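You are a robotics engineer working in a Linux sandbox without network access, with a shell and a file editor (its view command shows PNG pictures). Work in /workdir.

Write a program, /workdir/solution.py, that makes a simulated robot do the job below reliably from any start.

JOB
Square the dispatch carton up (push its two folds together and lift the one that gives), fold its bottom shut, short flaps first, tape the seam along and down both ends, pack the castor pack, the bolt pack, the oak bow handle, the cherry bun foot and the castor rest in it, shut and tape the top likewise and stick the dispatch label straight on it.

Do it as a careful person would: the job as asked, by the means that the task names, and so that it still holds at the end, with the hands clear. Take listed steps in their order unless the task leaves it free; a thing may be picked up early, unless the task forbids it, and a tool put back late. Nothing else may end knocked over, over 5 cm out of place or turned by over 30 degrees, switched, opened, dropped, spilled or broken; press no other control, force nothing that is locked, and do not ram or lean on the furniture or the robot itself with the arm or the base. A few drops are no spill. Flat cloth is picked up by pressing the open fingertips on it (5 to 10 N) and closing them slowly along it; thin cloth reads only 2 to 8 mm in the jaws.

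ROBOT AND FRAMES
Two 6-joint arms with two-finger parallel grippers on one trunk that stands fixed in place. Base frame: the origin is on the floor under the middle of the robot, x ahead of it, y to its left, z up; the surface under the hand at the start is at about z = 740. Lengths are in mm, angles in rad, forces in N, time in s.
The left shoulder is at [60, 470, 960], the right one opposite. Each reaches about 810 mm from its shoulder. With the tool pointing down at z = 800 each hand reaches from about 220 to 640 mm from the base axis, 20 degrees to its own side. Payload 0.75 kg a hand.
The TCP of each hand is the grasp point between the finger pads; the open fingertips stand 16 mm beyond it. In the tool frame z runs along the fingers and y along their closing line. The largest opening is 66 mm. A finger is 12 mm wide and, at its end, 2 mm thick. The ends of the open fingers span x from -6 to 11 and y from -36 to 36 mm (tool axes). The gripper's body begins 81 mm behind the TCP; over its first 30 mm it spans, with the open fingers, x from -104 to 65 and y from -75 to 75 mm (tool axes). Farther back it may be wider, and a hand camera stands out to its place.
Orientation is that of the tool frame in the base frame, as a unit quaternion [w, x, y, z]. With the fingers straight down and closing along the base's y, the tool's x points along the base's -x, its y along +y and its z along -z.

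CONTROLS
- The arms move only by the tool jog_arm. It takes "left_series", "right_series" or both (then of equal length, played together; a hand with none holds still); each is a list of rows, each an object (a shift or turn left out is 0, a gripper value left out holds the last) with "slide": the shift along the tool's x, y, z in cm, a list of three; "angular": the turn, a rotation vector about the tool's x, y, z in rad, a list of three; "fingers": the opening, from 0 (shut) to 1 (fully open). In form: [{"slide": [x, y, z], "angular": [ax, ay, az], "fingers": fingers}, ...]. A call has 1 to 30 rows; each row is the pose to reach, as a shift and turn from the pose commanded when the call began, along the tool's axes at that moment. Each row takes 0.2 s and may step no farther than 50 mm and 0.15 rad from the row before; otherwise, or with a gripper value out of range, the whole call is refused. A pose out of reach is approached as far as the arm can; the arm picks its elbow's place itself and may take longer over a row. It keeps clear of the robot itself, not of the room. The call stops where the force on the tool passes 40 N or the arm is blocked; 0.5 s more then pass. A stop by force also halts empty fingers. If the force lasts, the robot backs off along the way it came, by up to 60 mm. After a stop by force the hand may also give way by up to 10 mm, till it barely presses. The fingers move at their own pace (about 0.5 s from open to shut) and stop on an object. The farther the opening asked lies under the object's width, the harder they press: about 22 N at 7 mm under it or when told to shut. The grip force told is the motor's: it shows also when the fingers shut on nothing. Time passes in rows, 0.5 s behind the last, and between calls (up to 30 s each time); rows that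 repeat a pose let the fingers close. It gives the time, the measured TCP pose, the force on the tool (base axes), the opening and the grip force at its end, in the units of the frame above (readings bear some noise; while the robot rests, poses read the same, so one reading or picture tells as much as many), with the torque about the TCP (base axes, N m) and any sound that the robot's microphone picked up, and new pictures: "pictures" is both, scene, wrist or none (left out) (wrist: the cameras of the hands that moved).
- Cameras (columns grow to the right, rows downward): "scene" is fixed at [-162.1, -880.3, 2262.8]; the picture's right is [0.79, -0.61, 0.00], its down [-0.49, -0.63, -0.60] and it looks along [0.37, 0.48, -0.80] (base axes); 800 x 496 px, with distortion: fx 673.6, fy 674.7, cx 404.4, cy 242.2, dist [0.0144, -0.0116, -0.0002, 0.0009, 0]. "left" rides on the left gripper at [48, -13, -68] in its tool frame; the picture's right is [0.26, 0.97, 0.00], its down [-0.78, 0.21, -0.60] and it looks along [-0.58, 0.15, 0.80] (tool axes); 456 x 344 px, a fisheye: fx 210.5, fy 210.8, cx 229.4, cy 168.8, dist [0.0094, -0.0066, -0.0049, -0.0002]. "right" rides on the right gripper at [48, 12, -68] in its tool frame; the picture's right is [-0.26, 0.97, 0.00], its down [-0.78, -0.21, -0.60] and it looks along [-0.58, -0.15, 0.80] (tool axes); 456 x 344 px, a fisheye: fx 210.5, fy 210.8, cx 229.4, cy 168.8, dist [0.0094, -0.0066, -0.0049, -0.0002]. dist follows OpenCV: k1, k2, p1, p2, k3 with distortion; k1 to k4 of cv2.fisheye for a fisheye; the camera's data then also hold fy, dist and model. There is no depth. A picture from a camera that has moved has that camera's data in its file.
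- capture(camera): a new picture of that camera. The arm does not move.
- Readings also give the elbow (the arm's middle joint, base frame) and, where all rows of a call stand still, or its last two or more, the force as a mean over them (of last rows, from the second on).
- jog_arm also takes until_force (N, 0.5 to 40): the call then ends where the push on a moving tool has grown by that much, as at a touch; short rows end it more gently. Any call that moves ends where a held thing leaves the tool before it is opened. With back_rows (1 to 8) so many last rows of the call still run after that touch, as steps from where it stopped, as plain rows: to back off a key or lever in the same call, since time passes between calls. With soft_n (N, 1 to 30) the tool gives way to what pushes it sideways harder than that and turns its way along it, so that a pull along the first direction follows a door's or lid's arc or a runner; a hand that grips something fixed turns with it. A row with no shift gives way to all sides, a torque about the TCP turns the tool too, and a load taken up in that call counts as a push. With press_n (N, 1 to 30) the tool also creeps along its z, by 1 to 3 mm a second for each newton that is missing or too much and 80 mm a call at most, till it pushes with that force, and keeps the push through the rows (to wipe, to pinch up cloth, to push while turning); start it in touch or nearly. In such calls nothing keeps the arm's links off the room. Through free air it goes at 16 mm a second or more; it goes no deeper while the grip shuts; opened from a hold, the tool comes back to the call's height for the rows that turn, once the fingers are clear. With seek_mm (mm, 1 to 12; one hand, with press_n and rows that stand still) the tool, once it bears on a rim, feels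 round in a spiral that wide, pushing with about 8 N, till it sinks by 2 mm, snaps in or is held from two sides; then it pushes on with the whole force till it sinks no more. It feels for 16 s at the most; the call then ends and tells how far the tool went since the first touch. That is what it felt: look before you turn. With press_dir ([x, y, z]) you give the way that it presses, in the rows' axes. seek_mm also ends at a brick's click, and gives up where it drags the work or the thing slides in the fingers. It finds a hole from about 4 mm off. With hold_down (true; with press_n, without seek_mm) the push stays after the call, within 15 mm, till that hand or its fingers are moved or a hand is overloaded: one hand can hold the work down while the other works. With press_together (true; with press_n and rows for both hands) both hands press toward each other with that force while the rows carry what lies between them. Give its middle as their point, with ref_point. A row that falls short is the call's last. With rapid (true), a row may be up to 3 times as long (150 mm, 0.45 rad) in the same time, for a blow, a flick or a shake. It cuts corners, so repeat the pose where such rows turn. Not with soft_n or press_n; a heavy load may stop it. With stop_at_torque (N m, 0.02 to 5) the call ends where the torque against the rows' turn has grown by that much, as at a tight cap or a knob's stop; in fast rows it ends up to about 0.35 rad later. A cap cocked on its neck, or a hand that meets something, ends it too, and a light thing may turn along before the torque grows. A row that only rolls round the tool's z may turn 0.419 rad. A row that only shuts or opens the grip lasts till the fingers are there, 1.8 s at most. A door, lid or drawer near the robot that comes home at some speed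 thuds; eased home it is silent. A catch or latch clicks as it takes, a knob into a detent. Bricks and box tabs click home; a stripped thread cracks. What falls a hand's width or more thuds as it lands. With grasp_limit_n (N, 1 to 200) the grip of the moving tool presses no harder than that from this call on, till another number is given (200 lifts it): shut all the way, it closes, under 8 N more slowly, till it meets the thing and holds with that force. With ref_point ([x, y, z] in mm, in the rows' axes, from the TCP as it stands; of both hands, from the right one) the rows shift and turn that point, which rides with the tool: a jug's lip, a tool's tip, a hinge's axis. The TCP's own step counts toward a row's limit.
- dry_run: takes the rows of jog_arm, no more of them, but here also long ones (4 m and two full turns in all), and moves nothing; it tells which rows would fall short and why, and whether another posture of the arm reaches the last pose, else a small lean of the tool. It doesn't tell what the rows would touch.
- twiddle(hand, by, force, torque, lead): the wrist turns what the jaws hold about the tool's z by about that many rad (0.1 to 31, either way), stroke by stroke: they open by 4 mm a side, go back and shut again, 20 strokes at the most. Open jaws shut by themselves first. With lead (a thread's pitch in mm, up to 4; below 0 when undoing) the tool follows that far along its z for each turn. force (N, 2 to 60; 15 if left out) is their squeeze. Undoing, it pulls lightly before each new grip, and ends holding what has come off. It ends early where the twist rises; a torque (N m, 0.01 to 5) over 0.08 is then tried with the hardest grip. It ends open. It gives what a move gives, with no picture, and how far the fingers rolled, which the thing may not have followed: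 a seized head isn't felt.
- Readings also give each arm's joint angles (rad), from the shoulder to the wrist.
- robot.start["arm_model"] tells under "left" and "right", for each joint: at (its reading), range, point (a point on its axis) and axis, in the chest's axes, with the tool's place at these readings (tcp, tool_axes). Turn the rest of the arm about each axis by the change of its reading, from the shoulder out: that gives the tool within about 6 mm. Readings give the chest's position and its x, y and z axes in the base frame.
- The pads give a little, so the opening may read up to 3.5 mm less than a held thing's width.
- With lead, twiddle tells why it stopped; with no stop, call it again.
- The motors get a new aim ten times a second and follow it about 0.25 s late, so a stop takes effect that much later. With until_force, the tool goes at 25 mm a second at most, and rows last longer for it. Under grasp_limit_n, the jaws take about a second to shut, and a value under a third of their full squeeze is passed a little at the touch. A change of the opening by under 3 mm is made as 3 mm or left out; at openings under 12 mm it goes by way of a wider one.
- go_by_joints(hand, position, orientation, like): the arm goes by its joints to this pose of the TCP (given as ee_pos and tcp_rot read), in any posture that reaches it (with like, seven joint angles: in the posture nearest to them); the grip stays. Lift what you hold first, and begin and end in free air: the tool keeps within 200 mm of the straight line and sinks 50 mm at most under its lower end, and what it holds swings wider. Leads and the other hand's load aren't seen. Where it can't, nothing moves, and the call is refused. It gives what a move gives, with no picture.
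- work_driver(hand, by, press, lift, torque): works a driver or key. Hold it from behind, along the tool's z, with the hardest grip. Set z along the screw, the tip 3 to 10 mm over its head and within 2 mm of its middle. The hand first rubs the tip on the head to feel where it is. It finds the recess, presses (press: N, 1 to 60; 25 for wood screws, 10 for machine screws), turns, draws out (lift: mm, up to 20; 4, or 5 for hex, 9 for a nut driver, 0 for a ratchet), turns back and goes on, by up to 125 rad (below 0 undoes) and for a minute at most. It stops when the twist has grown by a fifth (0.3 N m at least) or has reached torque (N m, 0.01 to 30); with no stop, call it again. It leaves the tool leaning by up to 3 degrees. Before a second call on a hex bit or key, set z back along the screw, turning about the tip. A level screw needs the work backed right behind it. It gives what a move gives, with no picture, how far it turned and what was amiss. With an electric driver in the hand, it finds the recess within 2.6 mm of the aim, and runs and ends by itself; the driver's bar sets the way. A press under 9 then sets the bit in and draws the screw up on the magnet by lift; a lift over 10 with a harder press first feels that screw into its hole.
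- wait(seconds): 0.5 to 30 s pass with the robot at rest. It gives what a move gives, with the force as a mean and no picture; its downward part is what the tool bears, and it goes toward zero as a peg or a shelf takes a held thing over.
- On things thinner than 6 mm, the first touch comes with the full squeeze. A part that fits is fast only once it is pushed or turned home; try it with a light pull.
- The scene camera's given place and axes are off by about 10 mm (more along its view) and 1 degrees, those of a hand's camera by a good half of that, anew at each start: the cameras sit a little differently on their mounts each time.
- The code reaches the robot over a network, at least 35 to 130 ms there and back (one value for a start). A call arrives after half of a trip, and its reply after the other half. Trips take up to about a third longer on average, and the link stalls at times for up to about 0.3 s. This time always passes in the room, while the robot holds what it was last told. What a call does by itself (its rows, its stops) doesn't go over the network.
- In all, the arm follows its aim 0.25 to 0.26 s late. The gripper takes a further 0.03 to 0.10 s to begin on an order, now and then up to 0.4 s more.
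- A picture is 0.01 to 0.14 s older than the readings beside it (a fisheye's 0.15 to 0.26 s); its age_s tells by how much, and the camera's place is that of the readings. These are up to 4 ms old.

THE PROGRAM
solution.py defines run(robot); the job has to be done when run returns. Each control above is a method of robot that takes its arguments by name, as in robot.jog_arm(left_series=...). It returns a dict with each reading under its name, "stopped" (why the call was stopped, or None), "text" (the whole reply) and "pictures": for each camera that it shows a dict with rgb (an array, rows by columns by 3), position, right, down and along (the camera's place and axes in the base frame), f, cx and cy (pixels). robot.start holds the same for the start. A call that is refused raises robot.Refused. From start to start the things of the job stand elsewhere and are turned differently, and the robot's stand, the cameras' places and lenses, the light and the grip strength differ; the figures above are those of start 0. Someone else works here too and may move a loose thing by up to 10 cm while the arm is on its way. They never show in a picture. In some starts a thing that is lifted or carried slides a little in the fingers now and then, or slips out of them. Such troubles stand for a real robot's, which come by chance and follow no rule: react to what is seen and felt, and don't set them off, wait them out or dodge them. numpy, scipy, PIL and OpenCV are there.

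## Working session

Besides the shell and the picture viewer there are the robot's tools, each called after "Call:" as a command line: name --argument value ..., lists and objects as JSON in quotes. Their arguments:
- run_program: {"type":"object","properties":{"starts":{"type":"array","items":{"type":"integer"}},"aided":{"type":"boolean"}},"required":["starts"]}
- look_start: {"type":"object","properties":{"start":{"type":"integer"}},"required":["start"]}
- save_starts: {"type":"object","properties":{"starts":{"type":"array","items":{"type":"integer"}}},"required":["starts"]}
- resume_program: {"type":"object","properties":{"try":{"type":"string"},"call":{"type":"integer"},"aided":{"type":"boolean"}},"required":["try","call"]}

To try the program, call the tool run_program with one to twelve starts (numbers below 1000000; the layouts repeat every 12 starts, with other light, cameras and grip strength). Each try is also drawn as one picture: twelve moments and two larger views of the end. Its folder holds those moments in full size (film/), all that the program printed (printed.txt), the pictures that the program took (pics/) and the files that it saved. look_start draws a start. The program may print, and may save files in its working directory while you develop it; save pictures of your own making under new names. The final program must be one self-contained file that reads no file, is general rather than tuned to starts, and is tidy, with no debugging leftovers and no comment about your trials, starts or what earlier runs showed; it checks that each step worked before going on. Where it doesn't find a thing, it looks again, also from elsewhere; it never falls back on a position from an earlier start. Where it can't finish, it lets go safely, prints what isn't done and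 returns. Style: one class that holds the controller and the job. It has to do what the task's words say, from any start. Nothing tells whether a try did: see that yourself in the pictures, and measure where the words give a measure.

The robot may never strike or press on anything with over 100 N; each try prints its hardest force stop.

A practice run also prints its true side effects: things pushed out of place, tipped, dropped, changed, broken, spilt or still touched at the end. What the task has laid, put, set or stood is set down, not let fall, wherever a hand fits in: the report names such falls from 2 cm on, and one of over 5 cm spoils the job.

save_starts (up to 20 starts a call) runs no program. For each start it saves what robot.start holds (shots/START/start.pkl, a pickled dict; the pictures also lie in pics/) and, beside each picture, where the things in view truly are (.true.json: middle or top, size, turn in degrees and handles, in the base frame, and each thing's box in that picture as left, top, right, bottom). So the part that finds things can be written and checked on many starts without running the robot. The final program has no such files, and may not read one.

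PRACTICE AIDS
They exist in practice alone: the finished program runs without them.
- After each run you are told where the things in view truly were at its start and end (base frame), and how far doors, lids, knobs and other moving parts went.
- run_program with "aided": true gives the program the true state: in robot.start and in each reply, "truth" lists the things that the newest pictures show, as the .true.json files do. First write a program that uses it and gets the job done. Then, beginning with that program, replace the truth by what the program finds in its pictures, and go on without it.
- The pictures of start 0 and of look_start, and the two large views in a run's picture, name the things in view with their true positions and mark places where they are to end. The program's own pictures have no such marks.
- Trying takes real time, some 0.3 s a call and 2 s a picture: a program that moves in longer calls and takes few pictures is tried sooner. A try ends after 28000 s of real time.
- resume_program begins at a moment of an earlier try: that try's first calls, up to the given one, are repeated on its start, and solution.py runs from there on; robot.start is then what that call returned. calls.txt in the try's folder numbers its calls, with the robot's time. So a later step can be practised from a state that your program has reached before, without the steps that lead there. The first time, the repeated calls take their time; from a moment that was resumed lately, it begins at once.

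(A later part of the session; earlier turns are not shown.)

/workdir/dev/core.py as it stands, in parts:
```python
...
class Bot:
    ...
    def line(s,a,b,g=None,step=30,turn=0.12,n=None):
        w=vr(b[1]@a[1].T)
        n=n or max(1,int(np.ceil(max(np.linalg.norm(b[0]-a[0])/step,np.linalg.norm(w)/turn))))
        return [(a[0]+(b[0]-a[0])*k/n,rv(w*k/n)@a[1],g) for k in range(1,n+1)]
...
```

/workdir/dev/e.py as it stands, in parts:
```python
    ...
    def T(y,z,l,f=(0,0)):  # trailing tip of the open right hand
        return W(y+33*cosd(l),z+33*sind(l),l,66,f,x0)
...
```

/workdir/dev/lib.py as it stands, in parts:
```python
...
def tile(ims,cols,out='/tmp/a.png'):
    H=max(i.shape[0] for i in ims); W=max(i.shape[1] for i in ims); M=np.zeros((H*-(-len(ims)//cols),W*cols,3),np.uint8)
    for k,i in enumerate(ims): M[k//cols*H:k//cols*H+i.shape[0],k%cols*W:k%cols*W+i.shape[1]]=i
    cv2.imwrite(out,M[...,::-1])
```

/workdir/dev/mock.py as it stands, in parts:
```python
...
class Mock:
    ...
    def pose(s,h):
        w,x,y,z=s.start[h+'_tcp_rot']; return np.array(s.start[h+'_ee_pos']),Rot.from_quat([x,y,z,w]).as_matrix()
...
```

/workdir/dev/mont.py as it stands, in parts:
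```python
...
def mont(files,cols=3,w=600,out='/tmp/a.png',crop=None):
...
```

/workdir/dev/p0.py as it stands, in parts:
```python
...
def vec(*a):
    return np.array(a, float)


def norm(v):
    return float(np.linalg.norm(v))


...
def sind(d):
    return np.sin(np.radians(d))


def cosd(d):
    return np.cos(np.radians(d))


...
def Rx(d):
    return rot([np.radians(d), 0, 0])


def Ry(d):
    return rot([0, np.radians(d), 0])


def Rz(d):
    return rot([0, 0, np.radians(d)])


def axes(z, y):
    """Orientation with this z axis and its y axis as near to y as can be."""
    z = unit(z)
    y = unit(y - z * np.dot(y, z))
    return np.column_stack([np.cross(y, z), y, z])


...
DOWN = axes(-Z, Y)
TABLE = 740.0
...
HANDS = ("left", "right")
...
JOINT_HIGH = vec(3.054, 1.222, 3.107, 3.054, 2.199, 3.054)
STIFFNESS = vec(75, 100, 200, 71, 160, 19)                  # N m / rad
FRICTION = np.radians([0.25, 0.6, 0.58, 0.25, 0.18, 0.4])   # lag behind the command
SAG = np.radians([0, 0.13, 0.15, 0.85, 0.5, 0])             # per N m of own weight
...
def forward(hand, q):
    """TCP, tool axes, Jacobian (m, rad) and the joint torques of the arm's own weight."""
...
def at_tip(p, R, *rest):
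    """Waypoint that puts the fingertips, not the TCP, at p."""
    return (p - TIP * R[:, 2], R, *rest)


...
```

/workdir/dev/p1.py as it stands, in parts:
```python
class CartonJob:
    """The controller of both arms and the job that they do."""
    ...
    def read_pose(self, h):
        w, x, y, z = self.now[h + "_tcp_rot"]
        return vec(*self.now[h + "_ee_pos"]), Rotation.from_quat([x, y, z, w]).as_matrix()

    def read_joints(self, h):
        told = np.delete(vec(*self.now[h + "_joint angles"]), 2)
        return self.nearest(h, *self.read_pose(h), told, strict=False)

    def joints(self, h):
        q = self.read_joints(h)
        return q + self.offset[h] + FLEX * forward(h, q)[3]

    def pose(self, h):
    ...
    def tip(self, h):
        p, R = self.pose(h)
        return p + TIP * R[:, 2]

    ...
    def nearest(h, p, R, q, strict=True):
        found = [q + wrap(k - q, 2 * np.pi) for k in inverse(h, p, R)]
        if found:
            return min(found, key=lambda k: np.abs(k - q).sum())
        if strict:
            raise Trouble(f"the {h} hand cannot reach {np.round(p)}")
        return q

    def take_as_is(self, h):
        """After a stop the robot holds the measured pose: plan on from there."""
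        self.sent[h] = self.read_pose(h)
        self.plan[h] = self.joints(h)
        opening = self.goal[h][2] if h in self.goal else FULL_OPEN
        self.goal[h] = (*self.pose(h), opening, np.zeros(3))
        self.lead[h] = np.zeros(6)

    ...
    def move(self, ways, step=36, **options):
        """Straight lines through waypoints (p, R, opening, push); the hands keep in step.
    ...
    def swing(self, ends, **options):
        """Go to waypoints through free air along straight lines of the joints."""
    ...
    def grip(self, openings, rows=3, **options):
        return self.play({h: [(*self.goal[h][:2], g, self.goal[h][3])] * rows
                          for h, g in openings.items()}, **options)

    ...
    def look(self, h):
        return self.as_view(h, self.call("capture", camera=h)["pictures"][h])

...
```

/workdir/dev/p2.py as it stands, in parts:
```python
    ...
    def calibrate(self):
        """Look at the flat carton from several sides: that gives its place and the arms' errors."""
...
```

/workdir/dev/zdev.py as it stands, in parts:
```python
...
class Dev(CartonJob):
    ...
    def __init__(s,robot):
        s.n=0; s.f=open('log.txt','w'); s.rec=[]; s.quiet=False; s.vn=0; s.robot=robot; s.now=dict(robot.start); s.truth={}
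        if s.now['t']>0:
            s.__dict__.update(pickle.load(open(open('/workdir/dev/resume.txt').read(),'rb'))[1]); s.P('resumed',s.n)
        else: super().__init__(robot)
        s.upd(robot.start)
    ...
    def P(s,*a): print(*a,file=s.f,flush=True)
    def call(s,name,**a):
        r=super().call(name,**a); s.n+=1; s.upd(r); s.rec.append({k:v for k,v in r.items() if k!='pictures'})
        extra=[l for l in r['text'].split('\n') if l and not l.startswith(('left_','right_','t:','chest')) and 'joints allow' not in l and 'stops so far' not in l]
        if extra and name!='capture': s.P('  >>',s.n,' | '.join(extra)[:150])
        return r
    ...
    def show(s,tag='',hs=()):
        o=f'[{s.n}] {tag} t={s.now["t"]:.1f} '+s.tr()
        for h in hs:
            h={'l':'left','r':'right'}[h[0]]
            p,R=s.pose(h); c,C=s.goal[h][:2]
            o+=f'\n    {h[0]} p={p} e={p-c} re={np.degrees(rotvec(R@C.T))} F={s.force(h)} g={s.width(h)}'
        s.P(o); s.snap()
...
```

```bash
cd /workdir; cat dev/p2.py; cat dev/mock.py; cat dev/lib.py dev/mont.py; ls runs; cat runs/018_start10/log.txt; ls runs/018_start10 runs/018_start10/*/
```

```text
    def seat(self, view, mount=None):
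        """The camera in its tool's frame."""
        cam = dict(view, p=view["seat"][0], R=view["seat"][1])
        return nudged(cam, self.mount[view["hand"]] if mount is None else mount)

    def camera(self, view, offset=None, mount=None):
        """The camera in the base frame."""
        h = view["hand"]
        p, R = forward(h, view["q"] + (self.offset[h] if offset is None else offset))[:2]
        cam = self.seat(view, mount)
        return dict(cam, p=p + R @ cam["p"], R=R @ cam["R"])

    def clear_part(self, view):
        """The part of a picture that is inside the lens circle and not behind the fingers."""
        v, u = np.indices(view["rgb"].shape[:2])
        lit = np.hypot(u - view["cx"], v - view["cy"]) < 1.04 * view["f"]
        return (lit & ~fill(self.seat(view), finger_solids(view["opening"]), 3)).astype(float)

    # ------------------------------------------------------------ calibration

    def find_fingers(self, views):
        """Camera place in the tool, from the open fingers, which stay dark in all pictures."""
        image = -gaussian_filter(np.max([v["rgb"][..., 0] for v in views], 0).astype(float), 0.6)
        cam, (P, T, N), mask = self.seat(views[0], np.zeros(6)), finger_edges(), np.ones_like(image)
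        shifts = grid(*[np.arange(-16, 16.1, 2)] * 3)
        best = shifts[contrast(cam, image, mask, P[::3] - shifts[:, None], T[::3], N[::3], 3).argmax()]
        return resect(nudged(cam, np.r_[best, 0, 0, 0]), image, mask, (P, T, N), (6, 4, 2),
                      vec(5, 5, 5, 10, 10, 10))

    def find_flat(self, view):
        """Rough x, y and turn of the flat carton anywhere on the table."""
        cam, image, mask = self.camera(view), tan_image(view["rgb"]), self.clear_part(view)
        image = gaussian_filter(np.clip(image, 0, 110), 3)
        spots = grid(np.arange(250, 650, 12), np.arange(-200, 280, 12), [TABLE])
        best = []
        for turn in range(-48, 49, 6):
            P, T, N = placed([a[::3] for a in flat_edges()], 0, Rz(turn))
            score = contrast(cam, image, mask, P + spots[:, None], T, N, 6)
            best.append((score.max(), *spots[score.argmax()][:2], turn))
        return vec(*max(best)[1:])

    def sight_flat(self, view, flat):
        """The camera's pose as the flat carton shows it, in the carton's frame."""
        cam, image, mask = self.camera(view), tan_image(view["rgb"]), self.clear_part(view)
        C = Rz(flat[2])
        cam.update(p=C.T @ (cam["p"] - vec(*flat[:2], TABLE)), R=C.T @ cam["R"])
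        P, T, N = (a[::2] for a in flat_edges())
        turns = grid(*[np.arange(-175, 176, 35)] * 3)
        turned = np.einsum("kji,nj->kni", Rotation.from_rotvec(turns / 1000).as_matrix(), P - cam["p"])
        score = contrast(cam, gaussian_filter(np.clip(image, 0, 110), 2), mask, turned + cam["p"], T, N, 5)
        return max((resect(nudged(cam, np.r_[0, 0, 0, turns[k]]), image, mask, flat_edges(),
                           (12, 8, 4, 3), vec(15, 15, 15, 50, 50, 50)) for k in np.argsort(-score)[:3]),
                   key=lambda sight: sight[2])

    def adjust(self, fingers, sights, flat):
        """Joint zeros, camera mounts and the carton's place that suit all sightings best."""
        def whiten(information, spread):
            covariance = np.linalg.inv(information + 1e-6 * np.eye(6)) + np.diag(spread ** 2)
            return np.linalg.inv(np.linalg.cholesky(covariance))

        def gap(cam, seen, p=0, C=np.eye(3)):
            return np.r_[C.T @ (cam["p"] - p) - seen["p"], rotvec(C.T @ cam["R"] @ seen["R"].T) * 1000]

        tips = {h: whiten(fingers[h][1], vec(0.7, 0.7, 0.7, 4, 4, 4)) for h in HANDS}
        weights = [whiten(sight[1], vec(2, 2, 2, 5, 5, 5)) for sight in sights]
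        spread = np.tile(np.r_[np.radians([1.5, 1.2, 1.2, 3, 3, 3]) * 1000, 5, 5, 5, 10, 10, 10], 2)

        def errors(x):
            own = dict(zip(HANDS, x[:24].reshape(2, 2, 6)))
            out = [x[:24] / spread, (x[24:] - flat) / 500]
            out += [tips[h] @ gap(self.seat(fingers[h][0], own[h][1]), fingers[h][0]) for h in HANDS]
            for (seen, _, _), weight in zip(sights, weights):
                zeros, mount = own[seen["hand"]]
                out.append(weight @ gap(self.camera(seen, zeros / 1000, mount), seen,
                                        vec(*x[24:26], TABLE), Rz(x[26])))
            return np.concatenate(out)

        start = np.concatenate([np.r_[self.offset[h] * 1000, self.mount[h]] for h in HANDS] + [flat])
        fit = least_squares(errors, start, loss="soft_l1", f_scale=2, max_nfev=8, diff_step=None)
        for h, (zeros, mount) in zip(HANDS, fit.x[:24].reshape(2, 2, 6)):
            self.offset[h], self.mount[h] = zeros / 1000, mount
        return fit.x[24:], np.abs(fit.fun[39:]).reshape(-1, 6).max(1)

    def calibrate_from(self, views):
        fingers = {h: self.find_fingers([v for v in views if v["hand"] == h]) for h in HANDS}
        flat, _ = self.adjust(fingers, [], np.zeros(3))
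        flat, sights, misfit = self.find_flat(views[0]), [], [np.inf]
        for view in views:
            sight = self.sight_flat(view, flat)
            if sight[2] > 0.6:
                sights.append(sight)
                flat, misfit = self.adjust(fingers, sights, flat)
        if any(sum(s[0]["hand"] == h for s in sights) < 3 for h in HANDS) or np.median(misfit) > 3:
            return None
        return flat

    def calibrate(self):
        """Look at the flat carton from several sides: that gives its place and the arms' errors."""
        for h in HANDS:
            try:
                self.jump(h, self.pose(h)[0] + 30 * Z, DOWN)
            except self.robot.Refused:
                pass
        target = vec(440, -40, TABLE)
        for higher in (0, 40, -20):
            views = []
            for eye, head in (((320, 170, 1130), 0), ((300, 170, 1010), -70), ((430, 290, 960), 10),
                              ((460, 280, 1000), 85), ((290, 240, 1150), 105)):
                self.swing({h: (*self.view_pose(h, target, vec(*eye) * vec(1, SIDE[h], 1) + higher * Z,
                                                head * SIDE[h]), FULL_OPEN) for h in HANDS}, hold=1)
                views += [self.look(h) for h in HANDS]
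                if len(views) == 2:
                    flat = self.find_flat(views[0])
                    target = vec(*flat[:2], TABLE) - 85 * Rz(flat[2]) @ Y
            flat = self.calibrate_from(views)
            if flat is not None:
                return flat
        raise Trouble("the flat carton was not found")

"""mock.py START | mock.py RUNDIR CALL : kinematics only"""
import sys,os,pickle,json,glob,numpy as np
sys.path.insert(0,'/workdir'); import solution as S
from scipy.spatial.transform import Rotation as Rot
class Refused(Exception): pass
class Mock:
    mock=True; Refused=Refused
    def __init__(s,a):
        k=a[0] if len(a)==1 else str(int(a[0].rstrip('/').split('start')[-1].split('_')[0])%12)
        s.start=pickle.load(open(f'/workdir/shots/{k}/start.pkl','rb')); s.pics=s.start['pictures']
        s.start['truth']=list({t['name']:t for f in glob.glob(f'/workdir/shots/{k}/pics/*.true.json') for t in json.load(open(f))['things']}.values())
        s.cmd={}; s.seat={}
        for h in S.HANDS:
            p,R=s.pose(h); c=s.pics[h]; s.seat[h]=(R.T@(c['position']-p),R.T@np.array([c['right'],c['down'],c['along']]).T)
        if len(a)>1: f=f'{a[0]}/snaps/{a[1]}.pkl'; open('/workdir/dev/resume.txt','w').write(f); sn=pickle.load(open(f,'rb')); s.start={**sn[0],'pictures':{}}
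        s.now=dict(s.start); s.cmd={h:s.pose(h) for h in S.HANDS}
        if len(a)>1: s.cmd=dict(sn[1]['sent'])
    def pose(s,h):
        w,x,y,z=s.start[h+'_tcp_rot']; return np.array(s.start[h+'_ee_pos']),Rot.from_quat([x,y,z,w]).as_matrix()
    def put(s,h,p,R,q=None):
        q=S.CartonJob.nearest(h,p,R,np.delete(np.array(s.now[h+'_joint angles']),2) if q is None else q,False)
        x,y,z,w=Rot.from_matrix(R).as_quat(); s.now.update({h+'_ee_pos':list(p),h+'_tcp_rot':[w,x,y,z],h+'_joint angles':list(np.insert(q,2,0))})
    def out(s,dt,**k): s.now['t']+=dt; return {**s.now,'stopped':None,'text':'','pictures':{},**k}
    def jog_arm(s,**a):
        for h in S.HANDS:
            rows=a.get(h+'_series')
            if not rows: continue
            assert len(rows)<=30; n=len(rows); p0,R0=last=s.cmd[h]
            for r in rows:
                p,R=p0+R0@np.array(r['slide'])*10,R0@S.rot(r['angular'])
                assert S.norm(p-last[0])<=50 and S.norm(S.rotvec(R@last[1].T))<=.15; last=p,R; s.put(h,p,R); s.now[h+'_grip_width']=r['fingers']*66
            s.cmd[h]=last
        return s.out(.2*n+.6)
    def go_by_joints(s,hand,position,orientation,like):
        w,x,y,z=orientation; s.cmd[hand]=np.array(position),Rot.from_quat([x,y,z,w]).as_matrix(); s.put(hand,*s.cmd[hand],np.delete(np.array(like),2)); return s.out(2)
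    def wait(s,seconds): return s.out(seconds)
    def capture(s,camera):
        c=dict(s.pics[camera])
        if camera in s.cmd:
            p,R=s.cmd[camera]; c['position']=p+R@s.seat[camera][0]; c['right'],c['down'],c['along']=(R@s.seat[camera][1]).T
        return {'stopped':None,'text':'','pictures':{camera:c}}
a=[os.path.abspath(sys.argv[1]),sys.argv[2]] if len(sys.argv)>2 else sys.argv[1:]
m=Mock(a); os.makedirs('/tmp/mock',exist_ok=True); os.chdir('/tmp/mock'); S.run(m)
t=open('log.txt').read(); print(t[t.index('Traceback'):] if 'Traceback' in t else t.split('\n')[-2])
import sys,glob,pickle,numpy as np,cv2
sys.path.insert(0,'/workdir')
from solution import *
np.set_printoptions(precision=1, suppress=True, linewidth=200)
def views(run,h=''): return [pickle.load(open(f,'rb'))[0] for f in sorted(glob.glob(f'/workdir/runs/{run}/views/*{h}.pkl'))]
def tile(ims,cols,out='/tmp/a.png'):
    H=max(i.shape[0] for i in ims); W=max(i.shape[1] for i in ims); M=np.zeros((H*-(-len(ims)//cols),W*cols,3),np.uint8)
    for k,i in enumerate(ims): M[k//cols*H:k//cols*H+i.shape[0],k%cols*W:k%cols*W+i.shape[1]]=i
    cv2.imwrite(out,M[...,::-1])
import sys,glob
from PIL import Image, ImageDraw
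def mont(files,cols=3,w=600,out='/tmp/a.png',crop=None):
    ims=[Image.open(f).convert('RGB') for f in files]
    if crop: ims=[i.crop(crop) for i in ims]
    ims=[i.resize((w,int(i.height*w/i.width)),Image.LANCZOS) for i in ims]
    h=max(i.height for i in ims); rows=(len(ims)+cols-1)//cols
    M=Image.new('RGB',(w*cols,h*rows))
    for k,(i,f) in enumerate(zip(ims,files)):
        ImageDraw.Draw(i).text((3,3),f.split('/')[-1],fill=(255,255,0)); M.paste(i,((k%cols)*w,(k//cols)*h))
    M.save(out)
if __name__=='__main__':
    mont(sys.argv[3:],int(sys.argv[1]),int(sys.argv[2]))
002_start9
003_start10
004_start10
005_start10
006_start10
007_start6
008_start6
009_start10
010_start6
011_start10
011_start6
012_start0
012_start1
012_start2
012_start3
012_start4
012_start5
013_start1
013_start3
013_start4
013_start6
014_start10
014_start3
015_start10
015_start3
016_start10
017_start10
018_start10
resumed 17
[20] table t=23.4 a=2 
    l p=[413.7 169.1 755.3] e=[-0.5  0.1  1.1] re=[-0.1 -0.  -0.3] F=[-5.3  5.6 11.8] g=0.0
    r p=[ 412.6 -237.   770.9] e=[-1.8  0.6 -0.6] re=[-0.2  0.3  0.3] F=[0.3 0.1 2.3] g=66.0
[22] lift t=27.0 a=15.5 
    r p=[ 415.7 -211.8  809.6] e=[1.4 2.2 6.1] re=[ 0.4 -0.4  0. ] F=[ -0.6 -15.3   0.1] g=66.0
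[-25.3 127.4   0.9] [ -23.5 -243.9   53.7]
[24] 70 t=30.1 a=58.9 
    r p=[ 447.6 -145.4  920.9] e=[ 33.3 -33.4  21.4] re=[ 0.9 -2.4 -4.3] F=[ -6.2 -22.1  28.9] g=65.7
[-19.7 131.5   0.9] [   9.6 -174.1  168.4]
  >> 25 stopped in row 5 (left hand): the force on the tool passed its limit at 40 N (the readings are from after the stop); the commanded pose is now the mea
[25] shift t=31.6 a=53.5 
    r p=[ 438.  -159.7  917.6] e=[0. 0. 0.] re=[0. 0. 0.] F=[-3.  -3.3  0.8] g=66.0
[27] left away t=37.1 a=13.6 
[30] 95 t=40.1 a=13.6 
    r p=[ 416.4 -190.2  914.2] e=[2.  8.1 6.6] re=[ 0.4 -0.9  0.1] F=[-2.9 -1.1  0.7] g=66.0
[31] back t=43.2 a=13.6 
[38] 95 t=76.5 a=2 
    r p=[ 417.3 -187.5  914.8] e=[ 2.9 10.8  7.2] re=[ 0.7 -1.   0.1] F=[-0.3 -1.2  0.3] g=66.0
[39] back t=79.5 a=2 
[46] 130 t=94.2 a=2 
    r p=[ 415.8 -103.1  885.6] e=[1.5 8.7 6.8] re=[ 0.2 -0.8  0.2] F=[-3.6 -1.9  0.1] g=66.0
[47] back t=97.2 a=2 
[51] 150 t=104.5 a=2 
    r p=[415.7 -63.8 846. ] e=[ 1.4 10.9  6.5] re=[ 0.1 -0.9  0.1] F=[-3.2 -3.5  0.7] g=66.0
[52] back t=107.8 a=2 
[56] 170 t=116.1 a=2 
    r p=[419.2 -46.  797.4] e=[4.9 7.2 7.7] re=[ 0.4 -1.1  0.3] F=[-2.5 -3.8  0.5] g=66.0
[57] back t=119.1 a=2 
real 88 s, sim 122 s
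runs/018_start10:
calls.txt
film
film.png
log.txt
pics
printed.txt
rec.pkl
snaps
solution.py

runs/018_start10/film/:
00_17s.png
01_27s.png
02_33s.png
03_43s.png
04_43s.png
05_76s.png
06_80s.png
07_93s.png
08_97s.png
09_108s.png
10_115s.png
11_122s.png

runs/018_start10/pics/:
021_right.json
021_right.png
028_scene.json
028_scene.png
034_scene.json
034_scene.png
039_scene.json
039_scene.png
049_scene.json
049_scene.png
059_scene.json
059_scene.png
065_scene.json
065_scene.png
071_scene.json
071_scene.png

runs/018_start10/snaps/:
20.pkl
22.pkl
24.pkl
25.pkl
27.pkl
30.pkl
31.pkl
38.pkl
39.pkl
46.pkl
47.pkl
51.pkl
52.pkl
56.pkl
57.pkl
```

```bash
cd /workdir; python3 -c "
import sys; sys.path.insert(0,'dev'); from mont import mont
mont(['runs/018_start10/film/01_27s.png','runs/018_start10/film/02_33s.png','runs/018_start10/pics/021_right.png'],2,700)"; python3 -c "
from PIL import Image; print(Image.open('/workdir/runs/018_start10/film/01_27s.png').size)"
```

```text
(640, 400)
```

View /workdir/start0/pics/000_scene.png

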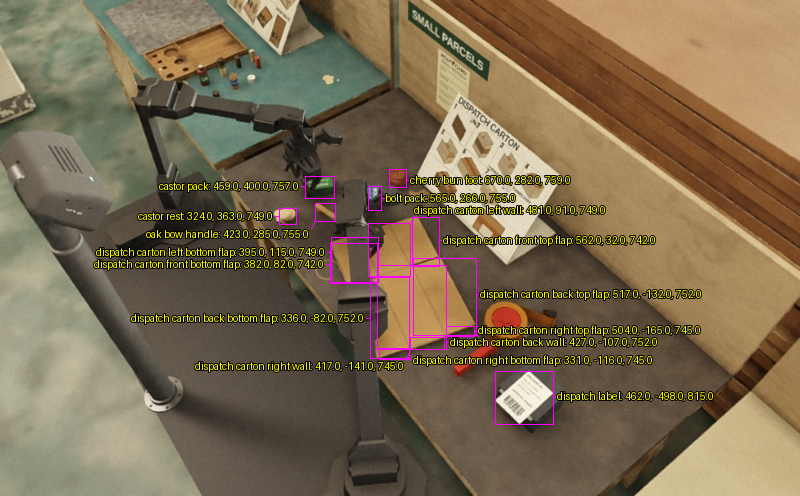

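View /tmp/a.png

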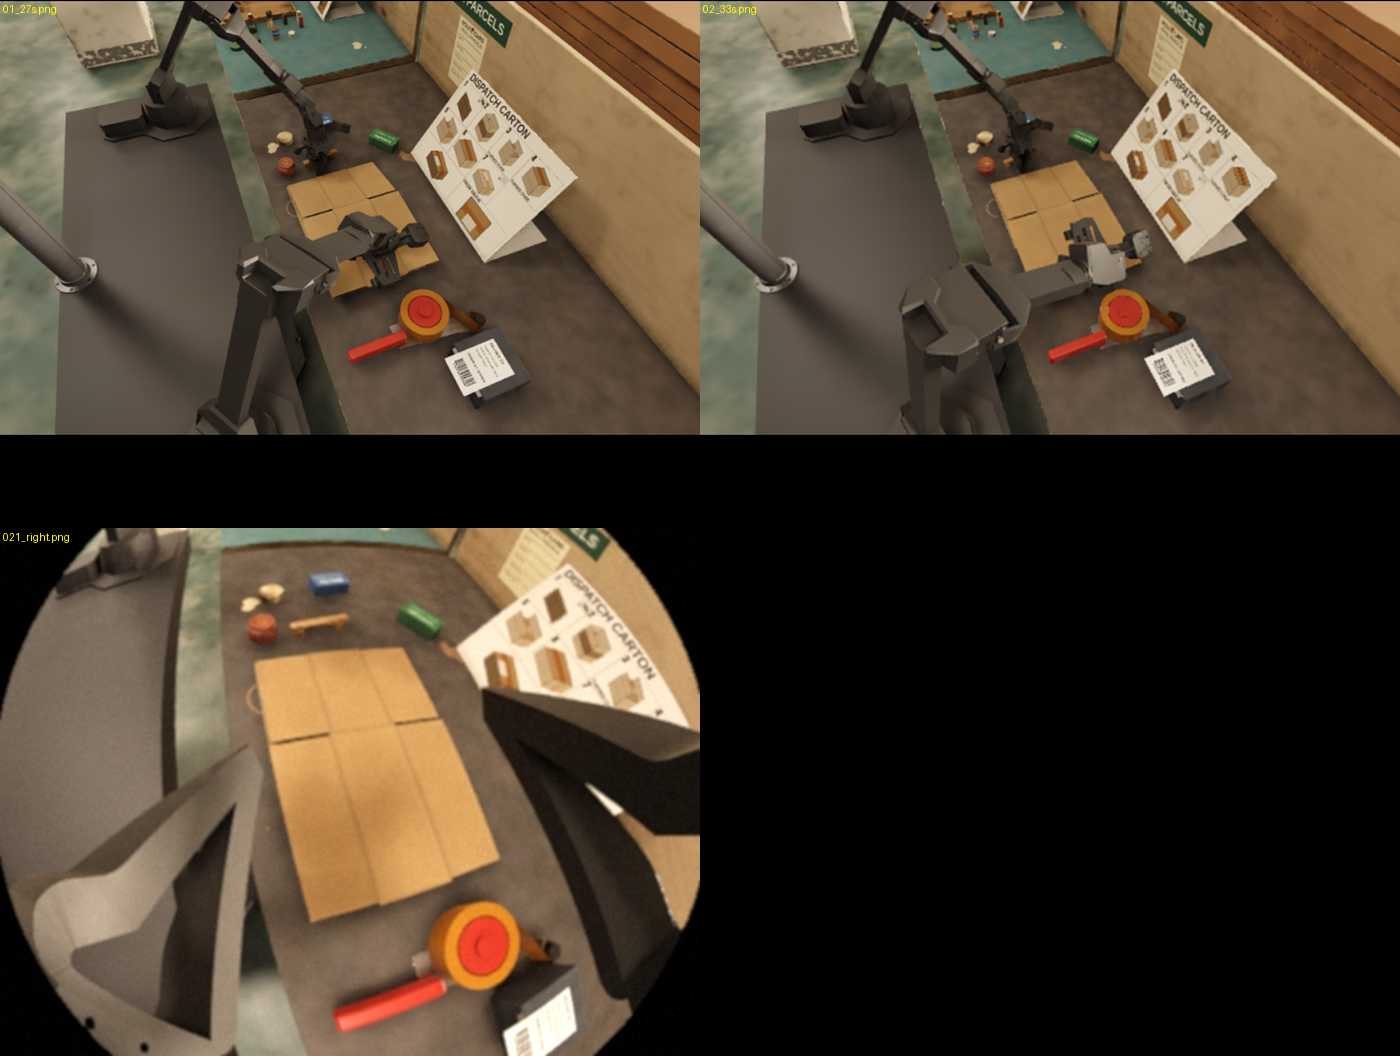

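```bash
cd /workdir; python3 - <<'E'
import json,glob
for k in (10,3):
    f=glob.glob(f'shots/{k}/pics/*scene*.true.json')[0]
    for t in json.load(open(f))['things']:
        if 'gun' in t['name'] or 'label' in t['name'] or t['name']=='dispatch carton' or 'front wall' in t['name'] or 'left bottom' in t['name']: print(k,{a:b for a,b in t.items() if a!='box'})
E
cat runs/018_start10/printed.txt | head -20; ls pics; cat dev/mk.sh dev/L
```

```text
10 {'name': 'dispatch carton', 'centre': [440.0, 40.0, 742.0], 'size': [240.0, 101.0, 4.0], 'yaw': -90.0, 'tilt': 0, 'foot_top_z': [740.0, 743.0]}
10 {'name': 'dispatch label', 'centre': [525.0, -490.0, 815.0], 'size': [76.0, 114.0, 0.0], 'yaw': -90.0, 'tilt': 0, 'foot_top_z': [814.0, 816.0]}
10 {'name': 'dispatch carton left bottom flap', 'centre': [350.0, 75.0, 749.0], 'handles': [[315.0, 48.0, 750.0]], 'moves': 'turns', 'axis': [0.0, -1.0, 0.03], 'pivot': [393.0, 75.0, 749.0], 'now': 0.0, 'shut_open': [90.0, 0.0]}
3 {'name': 'dispatch carton', 'centre': [491.0, 16.0, 742.0], 'size': [240.0, 101.0, 4.0], 'yaw': -111.0, 'tilt': 0, 'foot_top_z': [740.0, 743.0]}
3 {'name': 'dispatch label', 'centre': [580.0, -527.0, 815.0], 'size': [76.0, 114.0, 0.0], 'yaw': -94.0, 'tilt': 0, 'foot_top_z': [814.0, 816.0]}
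3 {'name': 'dispatch carton left bottom flap', 'centre': [420.0, 81.0, 749.0], 'handles': [[377.0, 69.0, 750.0]], 'moves': 'turns', 'axis': [-0.36, -0.93, 0.03], 'pivot': [460.0, 66.0, 749.0], 'now': 0.0, 'shut_open': [90.0, 0.0]}
#!/bin/bash
cd /workdir/dev; cat p?.py ${1:-e.py} zdev.py > ../solution.py; python3 -m py_compile ../solution.py && echo ok
#!/bin/bash
ls -d /workdir/runs/* | tail -${1:-1} | head -1
```

```bash
cd /workdir; python3 - <<'E'
import json,glob,pickle
for k in range(12):
  for f in glob.glob(f'shots/{k}/pics/*.true.json'):
    for t in json.load(open(f))['things']:
        if 'gun' in t['name']: print(k,f[-20:],{a:b for a,b in t.items() if a!='box'})
s=pickle.load(open('runs/015_start10/snaps/17.pkl','rb'))[1]
print(s['truth'].keys()); print(s['truth'].get('red tape gun')); print(s['flat'])
E
```

```text
dict_keys(['carton', 'castor pack', 'inside', 'bolt pack', 'oak bow handle', 'cherry bun foot', 'castor rest', 'label', 'back bottom flap', 'right bottom flap', 'front bottom flap', 'left bottom flap', 'back wall', 'right wall', 'left wall', 'back top flap', 'left top flap', 'right top flap', 'red tape gun'])
{'name': 'red tape gun', 'centre': [449.0, -349.0, 769.0], 'size': [307.0, 125.0, 58.0], 'yaw': 0.0, 'tilt': 0, 'foot_top_z': [740.0, 798.0], 'handles': [[355.0, -367.0, 769.0]], 't': 17.1}
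[4.39297915e+02 3.44986197e+01 1.35480056e-02]
```

```bash
cd /workdir; cat > dev/fitk.py <<'E'
import sys,glob,pickle; sys.path.insert(0,'/workdir/dev')
from lib import *
np.set_printoptions(precision=3)
D=[]
for f in sorted(glob.glob('/workdir/runs/*/rec.pkl')):
    for r in pickle.load(open(f,'rb')):
        if 'cmd' not in r: continue
        for h in HANDS:
            w,x,y,z=r[h+'_tcp_rot']; p=vec(*r[h+'_ee_pos']); R=Rotation.from_quat([x,y,z,w]).as_matrix()
            q=CartonJob.nearest(h,p,R,np.delete(vec(*r[h+'_joint angles']),2),False); qc=CartonJob.nearest(h,*r['cmd'][h],q,False)
            _,_,J,g=forward(h,q); tau=J.T@np.r_[r[h+'_force'],r[h+'_torque']]
            D.append((np.degrees(q-qc),tau,g))
D=np.array(D); print(len(D))
for j in range(6):
    A=np.c_[D[:,1,j],D[:,2,j],np.ones(len(D))]; y=D[:,0,j]
    r=least_squares(lambda c:A@c-y,np.zeros(3),loss='soft_l1',f_scale=.1); print(j,'K',57.3/r.x[0],r.x,'res',np.median(abs(r.fun)),np.percentile(abs(r.fun),90),'range',D[:,1,j].min(),D[:,1,j].max())
E
python3 dev/fitk.py
```

```text
320
0 K 70.97734373752145 [0.807 0.    0.254] res 0.2860301283203589 0.7940088329673235 range -8.025699999999997 1.38335
1 K 198.07225781881553 [ 0.289  0.126 -0.274] res 0.4863524051255852 1.1238579683627201 range -12.858185280350455 2.456207739838111
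2 K 184.55058902979485 [ 0.31   0.346 -0.696] res 0.3193606416008289 0.97301732063055 range -6.061910574111489 7.0265325456108565
3 K 64.47424888968193 [0.889 0.079 0.036] res 0.19632650200529644 0.5723654213888377 range -2.483671999912414 1.1951523752733686
4 K 163.7783407017173 [ 0.35  -0.449  0.006] res 0.20173850043035174 0.508458539041864 range -0.9854111736197756 6.384919172336569
5 K 25.835140726513625 [ 2.218  1.883 -0.079] res 0.23492772807412424 0.5905981253740947 range -0.2699340538486917 0.3047004464084864
```

```bash
cd /workdir; cat >> dev/fitk.py <<'E'
ims=[]
for j in range(6):
    im=np.full((260,330,3),255,np.uint8); x=D[:,1,j]; y=D[:,0,j]; sx=150/abs(x).max(); sy=120/abs(y).max()
    cv2.line(im,(165,0),(165,260),(200,200,200)); cv2.line(im,(0,130),(330,130),(200,200,200))
    g=D[:,2,j]; g=(g-g.min())/(np.ptp(g)+1e-9)
    for a,b,c in zip(x,y,g): cv2.circle(im,(int(165+a*sx),int(130-b*sy)),1,(int(255*c),0,int(255*(1-c))),-1)
    cv2.putText(im,f'j{j} tau{abs(x).max():.1f} deg{abs(y).max():.1f}',(2,12),0,.45,(0,0,0)); ims.append(im)
tile(ims,3)
E
python3 dev/fitk.py >/dev/null
```

```text
(no output)
```

View /tmp/a.png

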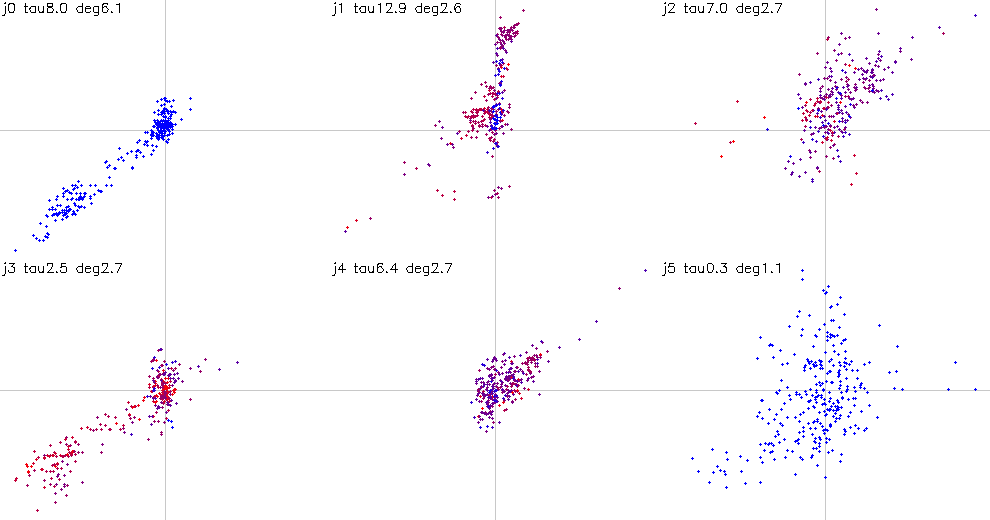

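```bash
cd /workdir; sed -i "s#for f in sorted(glob.glob('/workdir/runs/\*/rec.pkl')):#for f in sorted(glob.glob('/workdir/runs/*/rec.pkl')):\n    if f<'/workdir/runs/015': continue#; s#        if 'cmd' not in r: continue#        if r.get('stopped'): print('stop',f[14:25],r['t']); break\n        if 'cmd' not in r: continue#" dev/fitk.py; python3 dev/fitk.py; python3 - <<'E'
import pickle
r=pickle.load(open('/workdir/runs/018_start10/rec.pkl','rb'))
for x in r:
    if x.get('stopped'): print(x['text'])
E
```

```text
stop 018_start10 31.6
40
0 K 72.32245575183346 [ 0.792  0.    -0.027] res 0.2606434501922563 0.5396380383381024 range -6.51006 1.346230000000001
1 K 242.0847311456066 [ 0.237 -0.243  2.651] res 0.252049503573811 0.7332663214682823 range -12.858185280350455 1.4550763839906866
2 K 232.30971180885933 [ 0.247  0.187 -0.145] res 0.35494238907443354 0.7636602354558898 range -4.871077575719442 3.5309764586959607
3 K 77.60652490370634 [0.738 2.427 0.263] res 0.20616820971003635 0.5735430380218165 range -2.1674405168445965 1.1951523752733686
4 K 312.0349202551898 [ 0.184 -2.647  0.214] res 0.25079404832765373 0.4481203188565153 range -0.7071065657330717 1.9157675646860473
5 K -17063.13727990089 [-0.003  0.004  0.211] res 0.2058950611838412 0.6015101281793263 range -0.10715042458673601 0.1474595691710866
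t: 31.6
left_ee_pos: [414.5, 175.0, 749.0]
left_tcp_rot: [-0.014, 0.04, 0.976, -0.215]
left_force: [2.6, -1.6, 1.8]
left_torque: [-0.03, -0.07, 0.04]
left_grip_width: 0.0
left_finger_force: 18.7
left_joint angles: [0.527, 0.653, 0.0, 1.801, 0.716, 0.627, -0.133]
left_elbow: [259.1, 355.1, 1161.9]
right_ee_pos: [442.1, -156.8, 923.5]
right_tcp_rot: [0.034, 0.006, 0.937, 0.347]
right_force: [-3.0, -3.3, 0.8]
right_torque: [-0.06, 0.01, 0.03]
right_grip_width: 66.0
right_finger_force: 0.0
right_joint angles: [0.461, 0.326, 0.0, 1.77, 0.855, 0.822, -0.059]
right_elbow: [196.0, -401.9, 1225.1]
left joints allow a turn about the tool's z of: [2.793, -3.142]
right joints allow a turn about the tool's z of: [2.967, -2.967]
chest position: [0.1, 0.0, 959.9]
chest axes: [[1.0, -0.0001, 0.0], [0.0001, 1.0, 0.0001], [0.0, -0.0001, 1.0]]
stops so far: 1, the hardest at 40 N
stopped in row 5 (left hand): the force on the tool passed its limit at 40 N (the readings are from after the stop); the commanded pose is now the measured one
```

```bash
cd /workdir; python3 - <<'E'
import re
def sub(f,a,b):
    s=open(f).read(); assert a in s,(f,a); open(f,'w').write(s.replace(a,b))
sub('dev/p0.py','vec(75, 100, 200, 71, 160, 19) ','vec(72, 250, 227, 70, 160, 22) ')
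sub('dev/p1.py','''        self.sent[h] = self.read_pose(h)
''','''        q = self.read_joints(h)
        self.sent[h] = forward(h, q - SAG * forward(h, q)[3])[:2]
''')
sub('dev/mock.py',"open('/workdir/dev/resume.txt','w').write(f)","open('/workdir/dev/resume.txt','a').write(f+'\\n')")
sub('dev/zdev.py',"s.__dict__.update(pickle.load(open(open('/workdir/dev/resume.txt').read(),'rb'))[1]); s.P('resumed',s.n)",
"""sn=[pickle.load(open(f,'rb')) for f in open('/workdir/dev/resume.txt').read().split()[-6:][::-1]]
            d=lambda x:abs(x[0]['t']-s.now['t'])+sum(norm(vec(*x[0][h+'_ee_pos'])-s.now[h+'_ee_pos']) for h in HANDS)
            sn=min(sn,key=d); s.__dict__.update(sn[1]); s.P('resumed',s.n,round(d(sn),1))""")
E
: > dev/resume.txt
cat > dev/e.py <<'E'
    def init_job(self): pass
def cal(s):
    if s.n==0:
        if s.mock: c=s.truth['carton'] if 'carton' in s.truth else dict(centre=[440,40],yaw=-90); s.flat=vec(*c['centre'][:2],c['yaw']+90)
        else: s.flat=s.calibrate()
        s.show('cal'); s.P(s.flat,*[np.degrees(x) for x in s.offset.values()])
def exp(s):
    cal(s)
    (gun if abs(s.flat[2])<5 else square)(s)
def gun(s):
    h='right'
    def G(tag):
        s.call('capture',camera='scene'); g=s.truth['red tape gun']; p,R=s.pose(h); c=vec(*g['centre']); k=vec(*g['handles'][0])
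        s.show(tag,'r'); s.P('   gun',c,g['yaw'],g['tilt'],'in tool',R.T@(c-p),R.T@(k-p),'T',s.now['right_torque'],[ (n,t['centre'],t.get('size')) for n,t in s.T().items() if 'tape' in n and 'gun' not in n])
    g=vec(401,-372,764); R=DOWN
    s.swing({'left':(vec(400,250,900),DOWN),h:(g+130*Z,R,50)}); s.move({h:[(g+40*Z,R),(g,R)]},step=20); s.look(h); G('at')
    s.grip({h:0},4); G('shut')
    s.move({h:[(g+30*Z,R)]},step=8); G('30')
    s.move({h:[(g+200*Z,R)]},step=15); G('200'); s.look(h); s.call('wait',seconds=5); G('wait')
    R2=axes(Y,X); R1=Rz(0)@Rx(60)@DOWN
    s.move({h:[(vec(400,-200,1000),Ry(60)@DOWN),(vec(400,-100,1000),R2)]},step=15); G('up'); s.look(h)
def square(s):
    o=vec(*s.flat[:2],TABLE); C=Rz(s.flat[2])
    def W(y,z,l,g=0,f=(0,0),x=0,b=0): return at_tip(o+C@vec(x,y,z),C@Ry(-b)@Rx(l)@DOWN,g,C@vec(0,*f))
    def rel(h): return C.T@(s.tip(h)-o)
    x0=-25
    def T(y,z,l,f=(0,0)):  # trailing tip of the open right hand
        return W(y+33*cosd(l),z+33*sind(l),l,66,f,x0)
    def A(y,z,f=(0,0),l=-28): return W(y,z,l,0,f,x0)
    s.swing({'left':A(140,120)[:3],'right':T(-303,120,12)[:3]})
    s.move({'left':[A(133,20)],'right':[T(-301,30,12)]})
    s.move({'left':[A(127,4),A(127,0,(0,-3))],'right':[T(-301,6,12)]},step=8); s.show('table','lr')
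    zl=rel('left')[2]; yl=rel('left')[1]; yr=yl-412; F=16
    s.move({'left':[A(yl,zl,(0,-.6*F))],'right':[T(yr,zl+4,12)]},step=10)
    s.move({'left':[A(yl,zl,(-.8*F,-.8*F))],'right':[T(yr,zl+4,12,(F,0)),T(yr+3,25,12,(F,1)),T(yr+6,40,12,(F,1))]},step=8); s.show('lift','r'); s.P(rel('left'),rel('right'))
    o=o+C@vec(0,yl-123,0); yl=123
    def arc(a,f,dy=0,up=0,back=0):
        l=np.interp(a,[110,160],[12,0]); d=66*sind(l)
        y=-120-170*cosd(a)-3.5*min(1/max(np.tan(np.radians(a/2)),.1),1)+dy+d*np.tan(np.radians(l))-back-(d*np.tan(np.radians(a-90)) if 90<a<160 else 0)
        z=7+170*sind(a)+np.interp(a,[15,50],[5,0])+up-d
        return T(y,z,l,(f*cosd(a),-f*sind(a)) if a<90 else (0,-f))
    s.move({'left':[A(yl,zl,(-5,-6))],'right':[arc(20,5)]},step=15); s.show('20','r')
    ang=[30,40,50,60,70,80,90]; sh=lambda a:-160*np.interp(a,[20,80],[0,1])
    s.move({'left':[A(yl+sh(a),zl+2,(-2,0),np.interp(a,[40,80],[-28,-42])) for a in ang[:3]],'right':[arc(a,2,sh(a)) for a in ang[:3]]},step=15); s.show('50','lr')
    s.move({'left':[A(yl+sh(a),zl+2,(-2,0),np.interp(a,[40,80],[-28,-42])) for a in ang[3:]],'right':[arc(a,2,sh(a)) for a in ang[3:]]},step=15); s.show('90','lr')
    s.call('capture',camera='scene')
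    s.move({'right':[arc(90,6,-160)]},step=15)
    s.move({'left':[A(20,zl+20,l=-42),A(100,100,l=-42),A(300,200)]}); s.show('left away','r'); a=90
    for top in (130,150,172):
        s.move({'right':[arc(k,5,-160) for k in np.linspace(a,top,6)]},step=20); s.show(top,'r')
        a=top*.5+8
        s.move({'right':[arc(k,2,-160) for k in np.linspace(top,a,6)]},step=25); s.show('back','r')
        if top>140:
            s.move({'right':[arc(a,0,-160,0,25),arc(a,0,-160,30,25)]},step=15); s.call('capture',camera='scene'); s.show('free'); a=s.ang() if not s.mock else 80
            s.move({'right':[arc(a,0,-160,30,10),arc(a,0,-160,0,10),arc(a,5,-160)]},step=15)
    s.move({'right':[arc(a,0,-160,0,25),arc(a,0,-160,40,25)]},step=15); s.call('wait',seconds=30); s.show('end')
E
dev/mk.sh; python3 dev/mock.py runs/015_start3 17;  python3 dev/mock.py runs/015_start10 17
```

```text
ok
real 0 s, sim 91 s
Traceback (most recent call last):
  File "/workdir/solution.py", line 706, in run
    try: exp(s)
         ~~~^^^
  File "/workdir/solution.py", line 605, in exp
    (gun if abs(s.flat[2])<5 else square)(s)
    ~~~~~~~~~~~~~~~~~~~~~~~~~~~~~~~~~~~~~^^^
  File "/workdir/solution.py", line 617, in gun
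    s.move({h:[(vec(400,-200,1000),Ry(60)@DOWN),(vec(400,-100,1000),R2)]},step=15); G('up'); s.look(h)
    ~~~~~~^^^^^^^^^^^^^^^^^^^^^^^^^^^^^^^^^^^^^^^^^^^^^^^^^^^^^^^^^^^^^^^^^^^^^^^^
  File "/workdir/solution.py", line 418, in move
    return self.play(paths, **options)
           ~~~~~~~~~^^^^^^^^^^^^^^^^^^
  File "/workdir/solution.py", line 701, in play
    ok=super().play(*a,**k)
  File "/workdir/solution.py", line 366, in play
    raise Trouble(f"the {h} arm cannot turn far enough at {np.round(way[0])}")
solution.Trouble: the right arm cannot turn far enough at [ 400. -214.  997.]

real 0 s, sim 34 s
```

```bash
cd /workdir; python3 - <<'E'
s=open('dev/e.py').read()
s=s.replace("s.move({h:[(vec(400,-200,1000),Ry(60)@DOWN),(vec(400,-100,1000),R2)]},step=15); G('up')","s.move({h:[(vec(400,-250,1060),Ry(-20)@DOWN)]},step=15); s.move({h:[(vec(430,-200,1080),Rz(-70)@DOWN)]},step=20); G('yaw'); s.move({h:[(vec(440,-60,1050),R2)]},step=15); s.P(np.degrees(s.plan[h])); G('up')")
open('dev/e.py','w').write(s)
E
dev/mk.sh; python3 dev/mock.py runs/015_start10 17; grep -A1 '^\[ *-\?[0-9.]* ' /tmp/mock/log.txt | head -3
```

```text
ok
real 0 s, sim 43 s
[ 28.9  24.6  97.2 106.2  65.7  54.7]
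[35] up t=43.1 a=2 
```

Call:
resume_program --try "015_start10" --call 17 --aided true

```text
start 10: the program ran to its end; ended at 46 s after 19 calls; force stops 0; side effects: spares gun is still touched; spares gun does not stay where it was left; picture: runs/019_start10/film.png
truly, at the start (base frame, mm): dispatch carton middle [440.0, 40.0, 742.0], turned -90.0 degrees; castor pack middle [640.0, 226.0, 757.0], turned 125.0 degrees; dispatch carton inside top [395.0, 40.0, 828.0], turned -90.0 degrees; bolt pack middle [482.0, 369.0, 755.0], turned -172.0 degrees; oak bow handle middle [429.0, 223.0, 755.0], turned -171.0 degrees; cherry bun foot middle [325.0, 225.0, 759.0], turned -90.0 degrees; castor rest middle [356.0, 353.0, 749.0], turned -173.0 degrees; dispatch label middle [525.0, -490.0, 815.0], turned -90.0 degrees; dispatch carton back bottom flap middle [346.0, -130.0, 752.0], turned to 0.0 degrees (shut 90.0, open 0.0); dispatch carton right bottom flap middle [350.0, -165.0, 745.0], turned to -0.0 degrees (shut 90.0, open 0.0); dispatch carton front bottom flap middle [346.0, 40.0, 742.0], turned to 0.0 degrees (shut 90.0, open 0.0); dispatch carton left bottom flap middle [350.0, 75.0, 749.0], turned to 0.0 degrees (shut 90.0, open 0.0); dispatch carton back wall middle [440.0, -130.0, 752.0], turned to 178.0 degrees (shut 90.0, open 0.0); dispatch carton right wall middle [440.0, -165.0, 745.0], turned to 2.0 degrees (shut 90.0, open 0.0); dispatch carton left wall middle [440.0, 75.0, 749.0], turned to 2.0 degrees (shut 90.0, open 0.0); dispatch carton back top flap middle [534.0, -130.0, 752.0], turned to 0.0 degrees (shut 90.0, open 0.0)
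truly, at the end (base frame, mm): castor pack middle [640.0, 226.0, 757.0], turned 125.0 degrees; dispatch carton inside top [395.0, 40.0, 828.0], turned -90.0 degrees; bolt pack middle [482.0, 369.0, 755.0], turned -172.0 degrees; oak bow handle middle [429.0, 223.0, 755.0], turned -171.0 degrees; cherry bun foot middle [325.0, 225.0, 759.0], turned -90.0 degrees; castor rest middle [356.0, 353.0, 749.0], turned -173.0 degrees; dispatch label middle [525.0, -490.0, 815.0], turned -90.0 degrees; red tape gun middle [454.0, -28.0, 996.0], turned 91.0 degrees; dispatch carton left wall middle [440.0, 75.0, 749.0], turned to 2.0 degrees (shut 90.0, open 0.0); dispatch carton left bottom flap middle [350.0, 75.0, 749.0], turned to 0.0 degrees (shut 90.0, open 0.0); dispatch carton left top flap middle [530.0, 75.0, 749.0], turned to 0.0 degrees (shut 90.0, open 0.0); dispatch carton front bottom flap middle [346.0, 40.0, 742.0], turned to 0.0 degrees (shut 90.0, open 0.0); dispatch carton front top flap middle [534.0, 40.0, 742.0], turned to 0.0 degrees (shut 90.0, open 0.0); dispatch carton back wall middle [440.0, -130.0, 752.0], turned to 178.0 degrees (shut 90.0, open 0.0); dispatch carton back bottom flap middle [346.0, -130.0, 752.0], turned to 0.0 degrees (shut 90.0, open 0.0); dispatch carton back top flap middle [534.0, -130.0, 752.0], turned to 0.0 degrees (shut 90.0, open 0.0)
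truly, parts that move: dispatch carton back bottom flap turns from 90 (shut) to 0 (open) degrees: 0 at the start, 0 to 0 on the way, 0 at the end; dispatch carton right bottom flap turns from 90 (shut) to 0 (open) degrees: -0 at the start, -0 to -0 on the way, -0 at the end; dispatch carton front bottom flap turns from 90 (shut) to 0 (open) degrees: 0 at the start, 0 to 0 on the way, 0 at the end; dispatch carton left bottom flap turns from 90 (shut) to 0 (open) degrees: 0 at the start, 0 to 0 on the way, 0 at the end; dispatch carton back wall turns from 90 (shut) to 0 (open) degrees: 178 at the start, 178 to 178 on the way, 178 at the end; dispatch carton right wall turns from 90 (shut) to 0 (open) degrees: 2 at the start, 2 to 2 on the way, 2 at the end; dispatch carton left wall turns from 90 (shut) to 0 (open) degrees: 2 at the start, 2 to 2 on the way, 2 at the end; dispatch carton back top flap turns from 90 (shut) to 0 (open) degrees: 0 at the start, 0 to 0 on the way, 0 at the end
```

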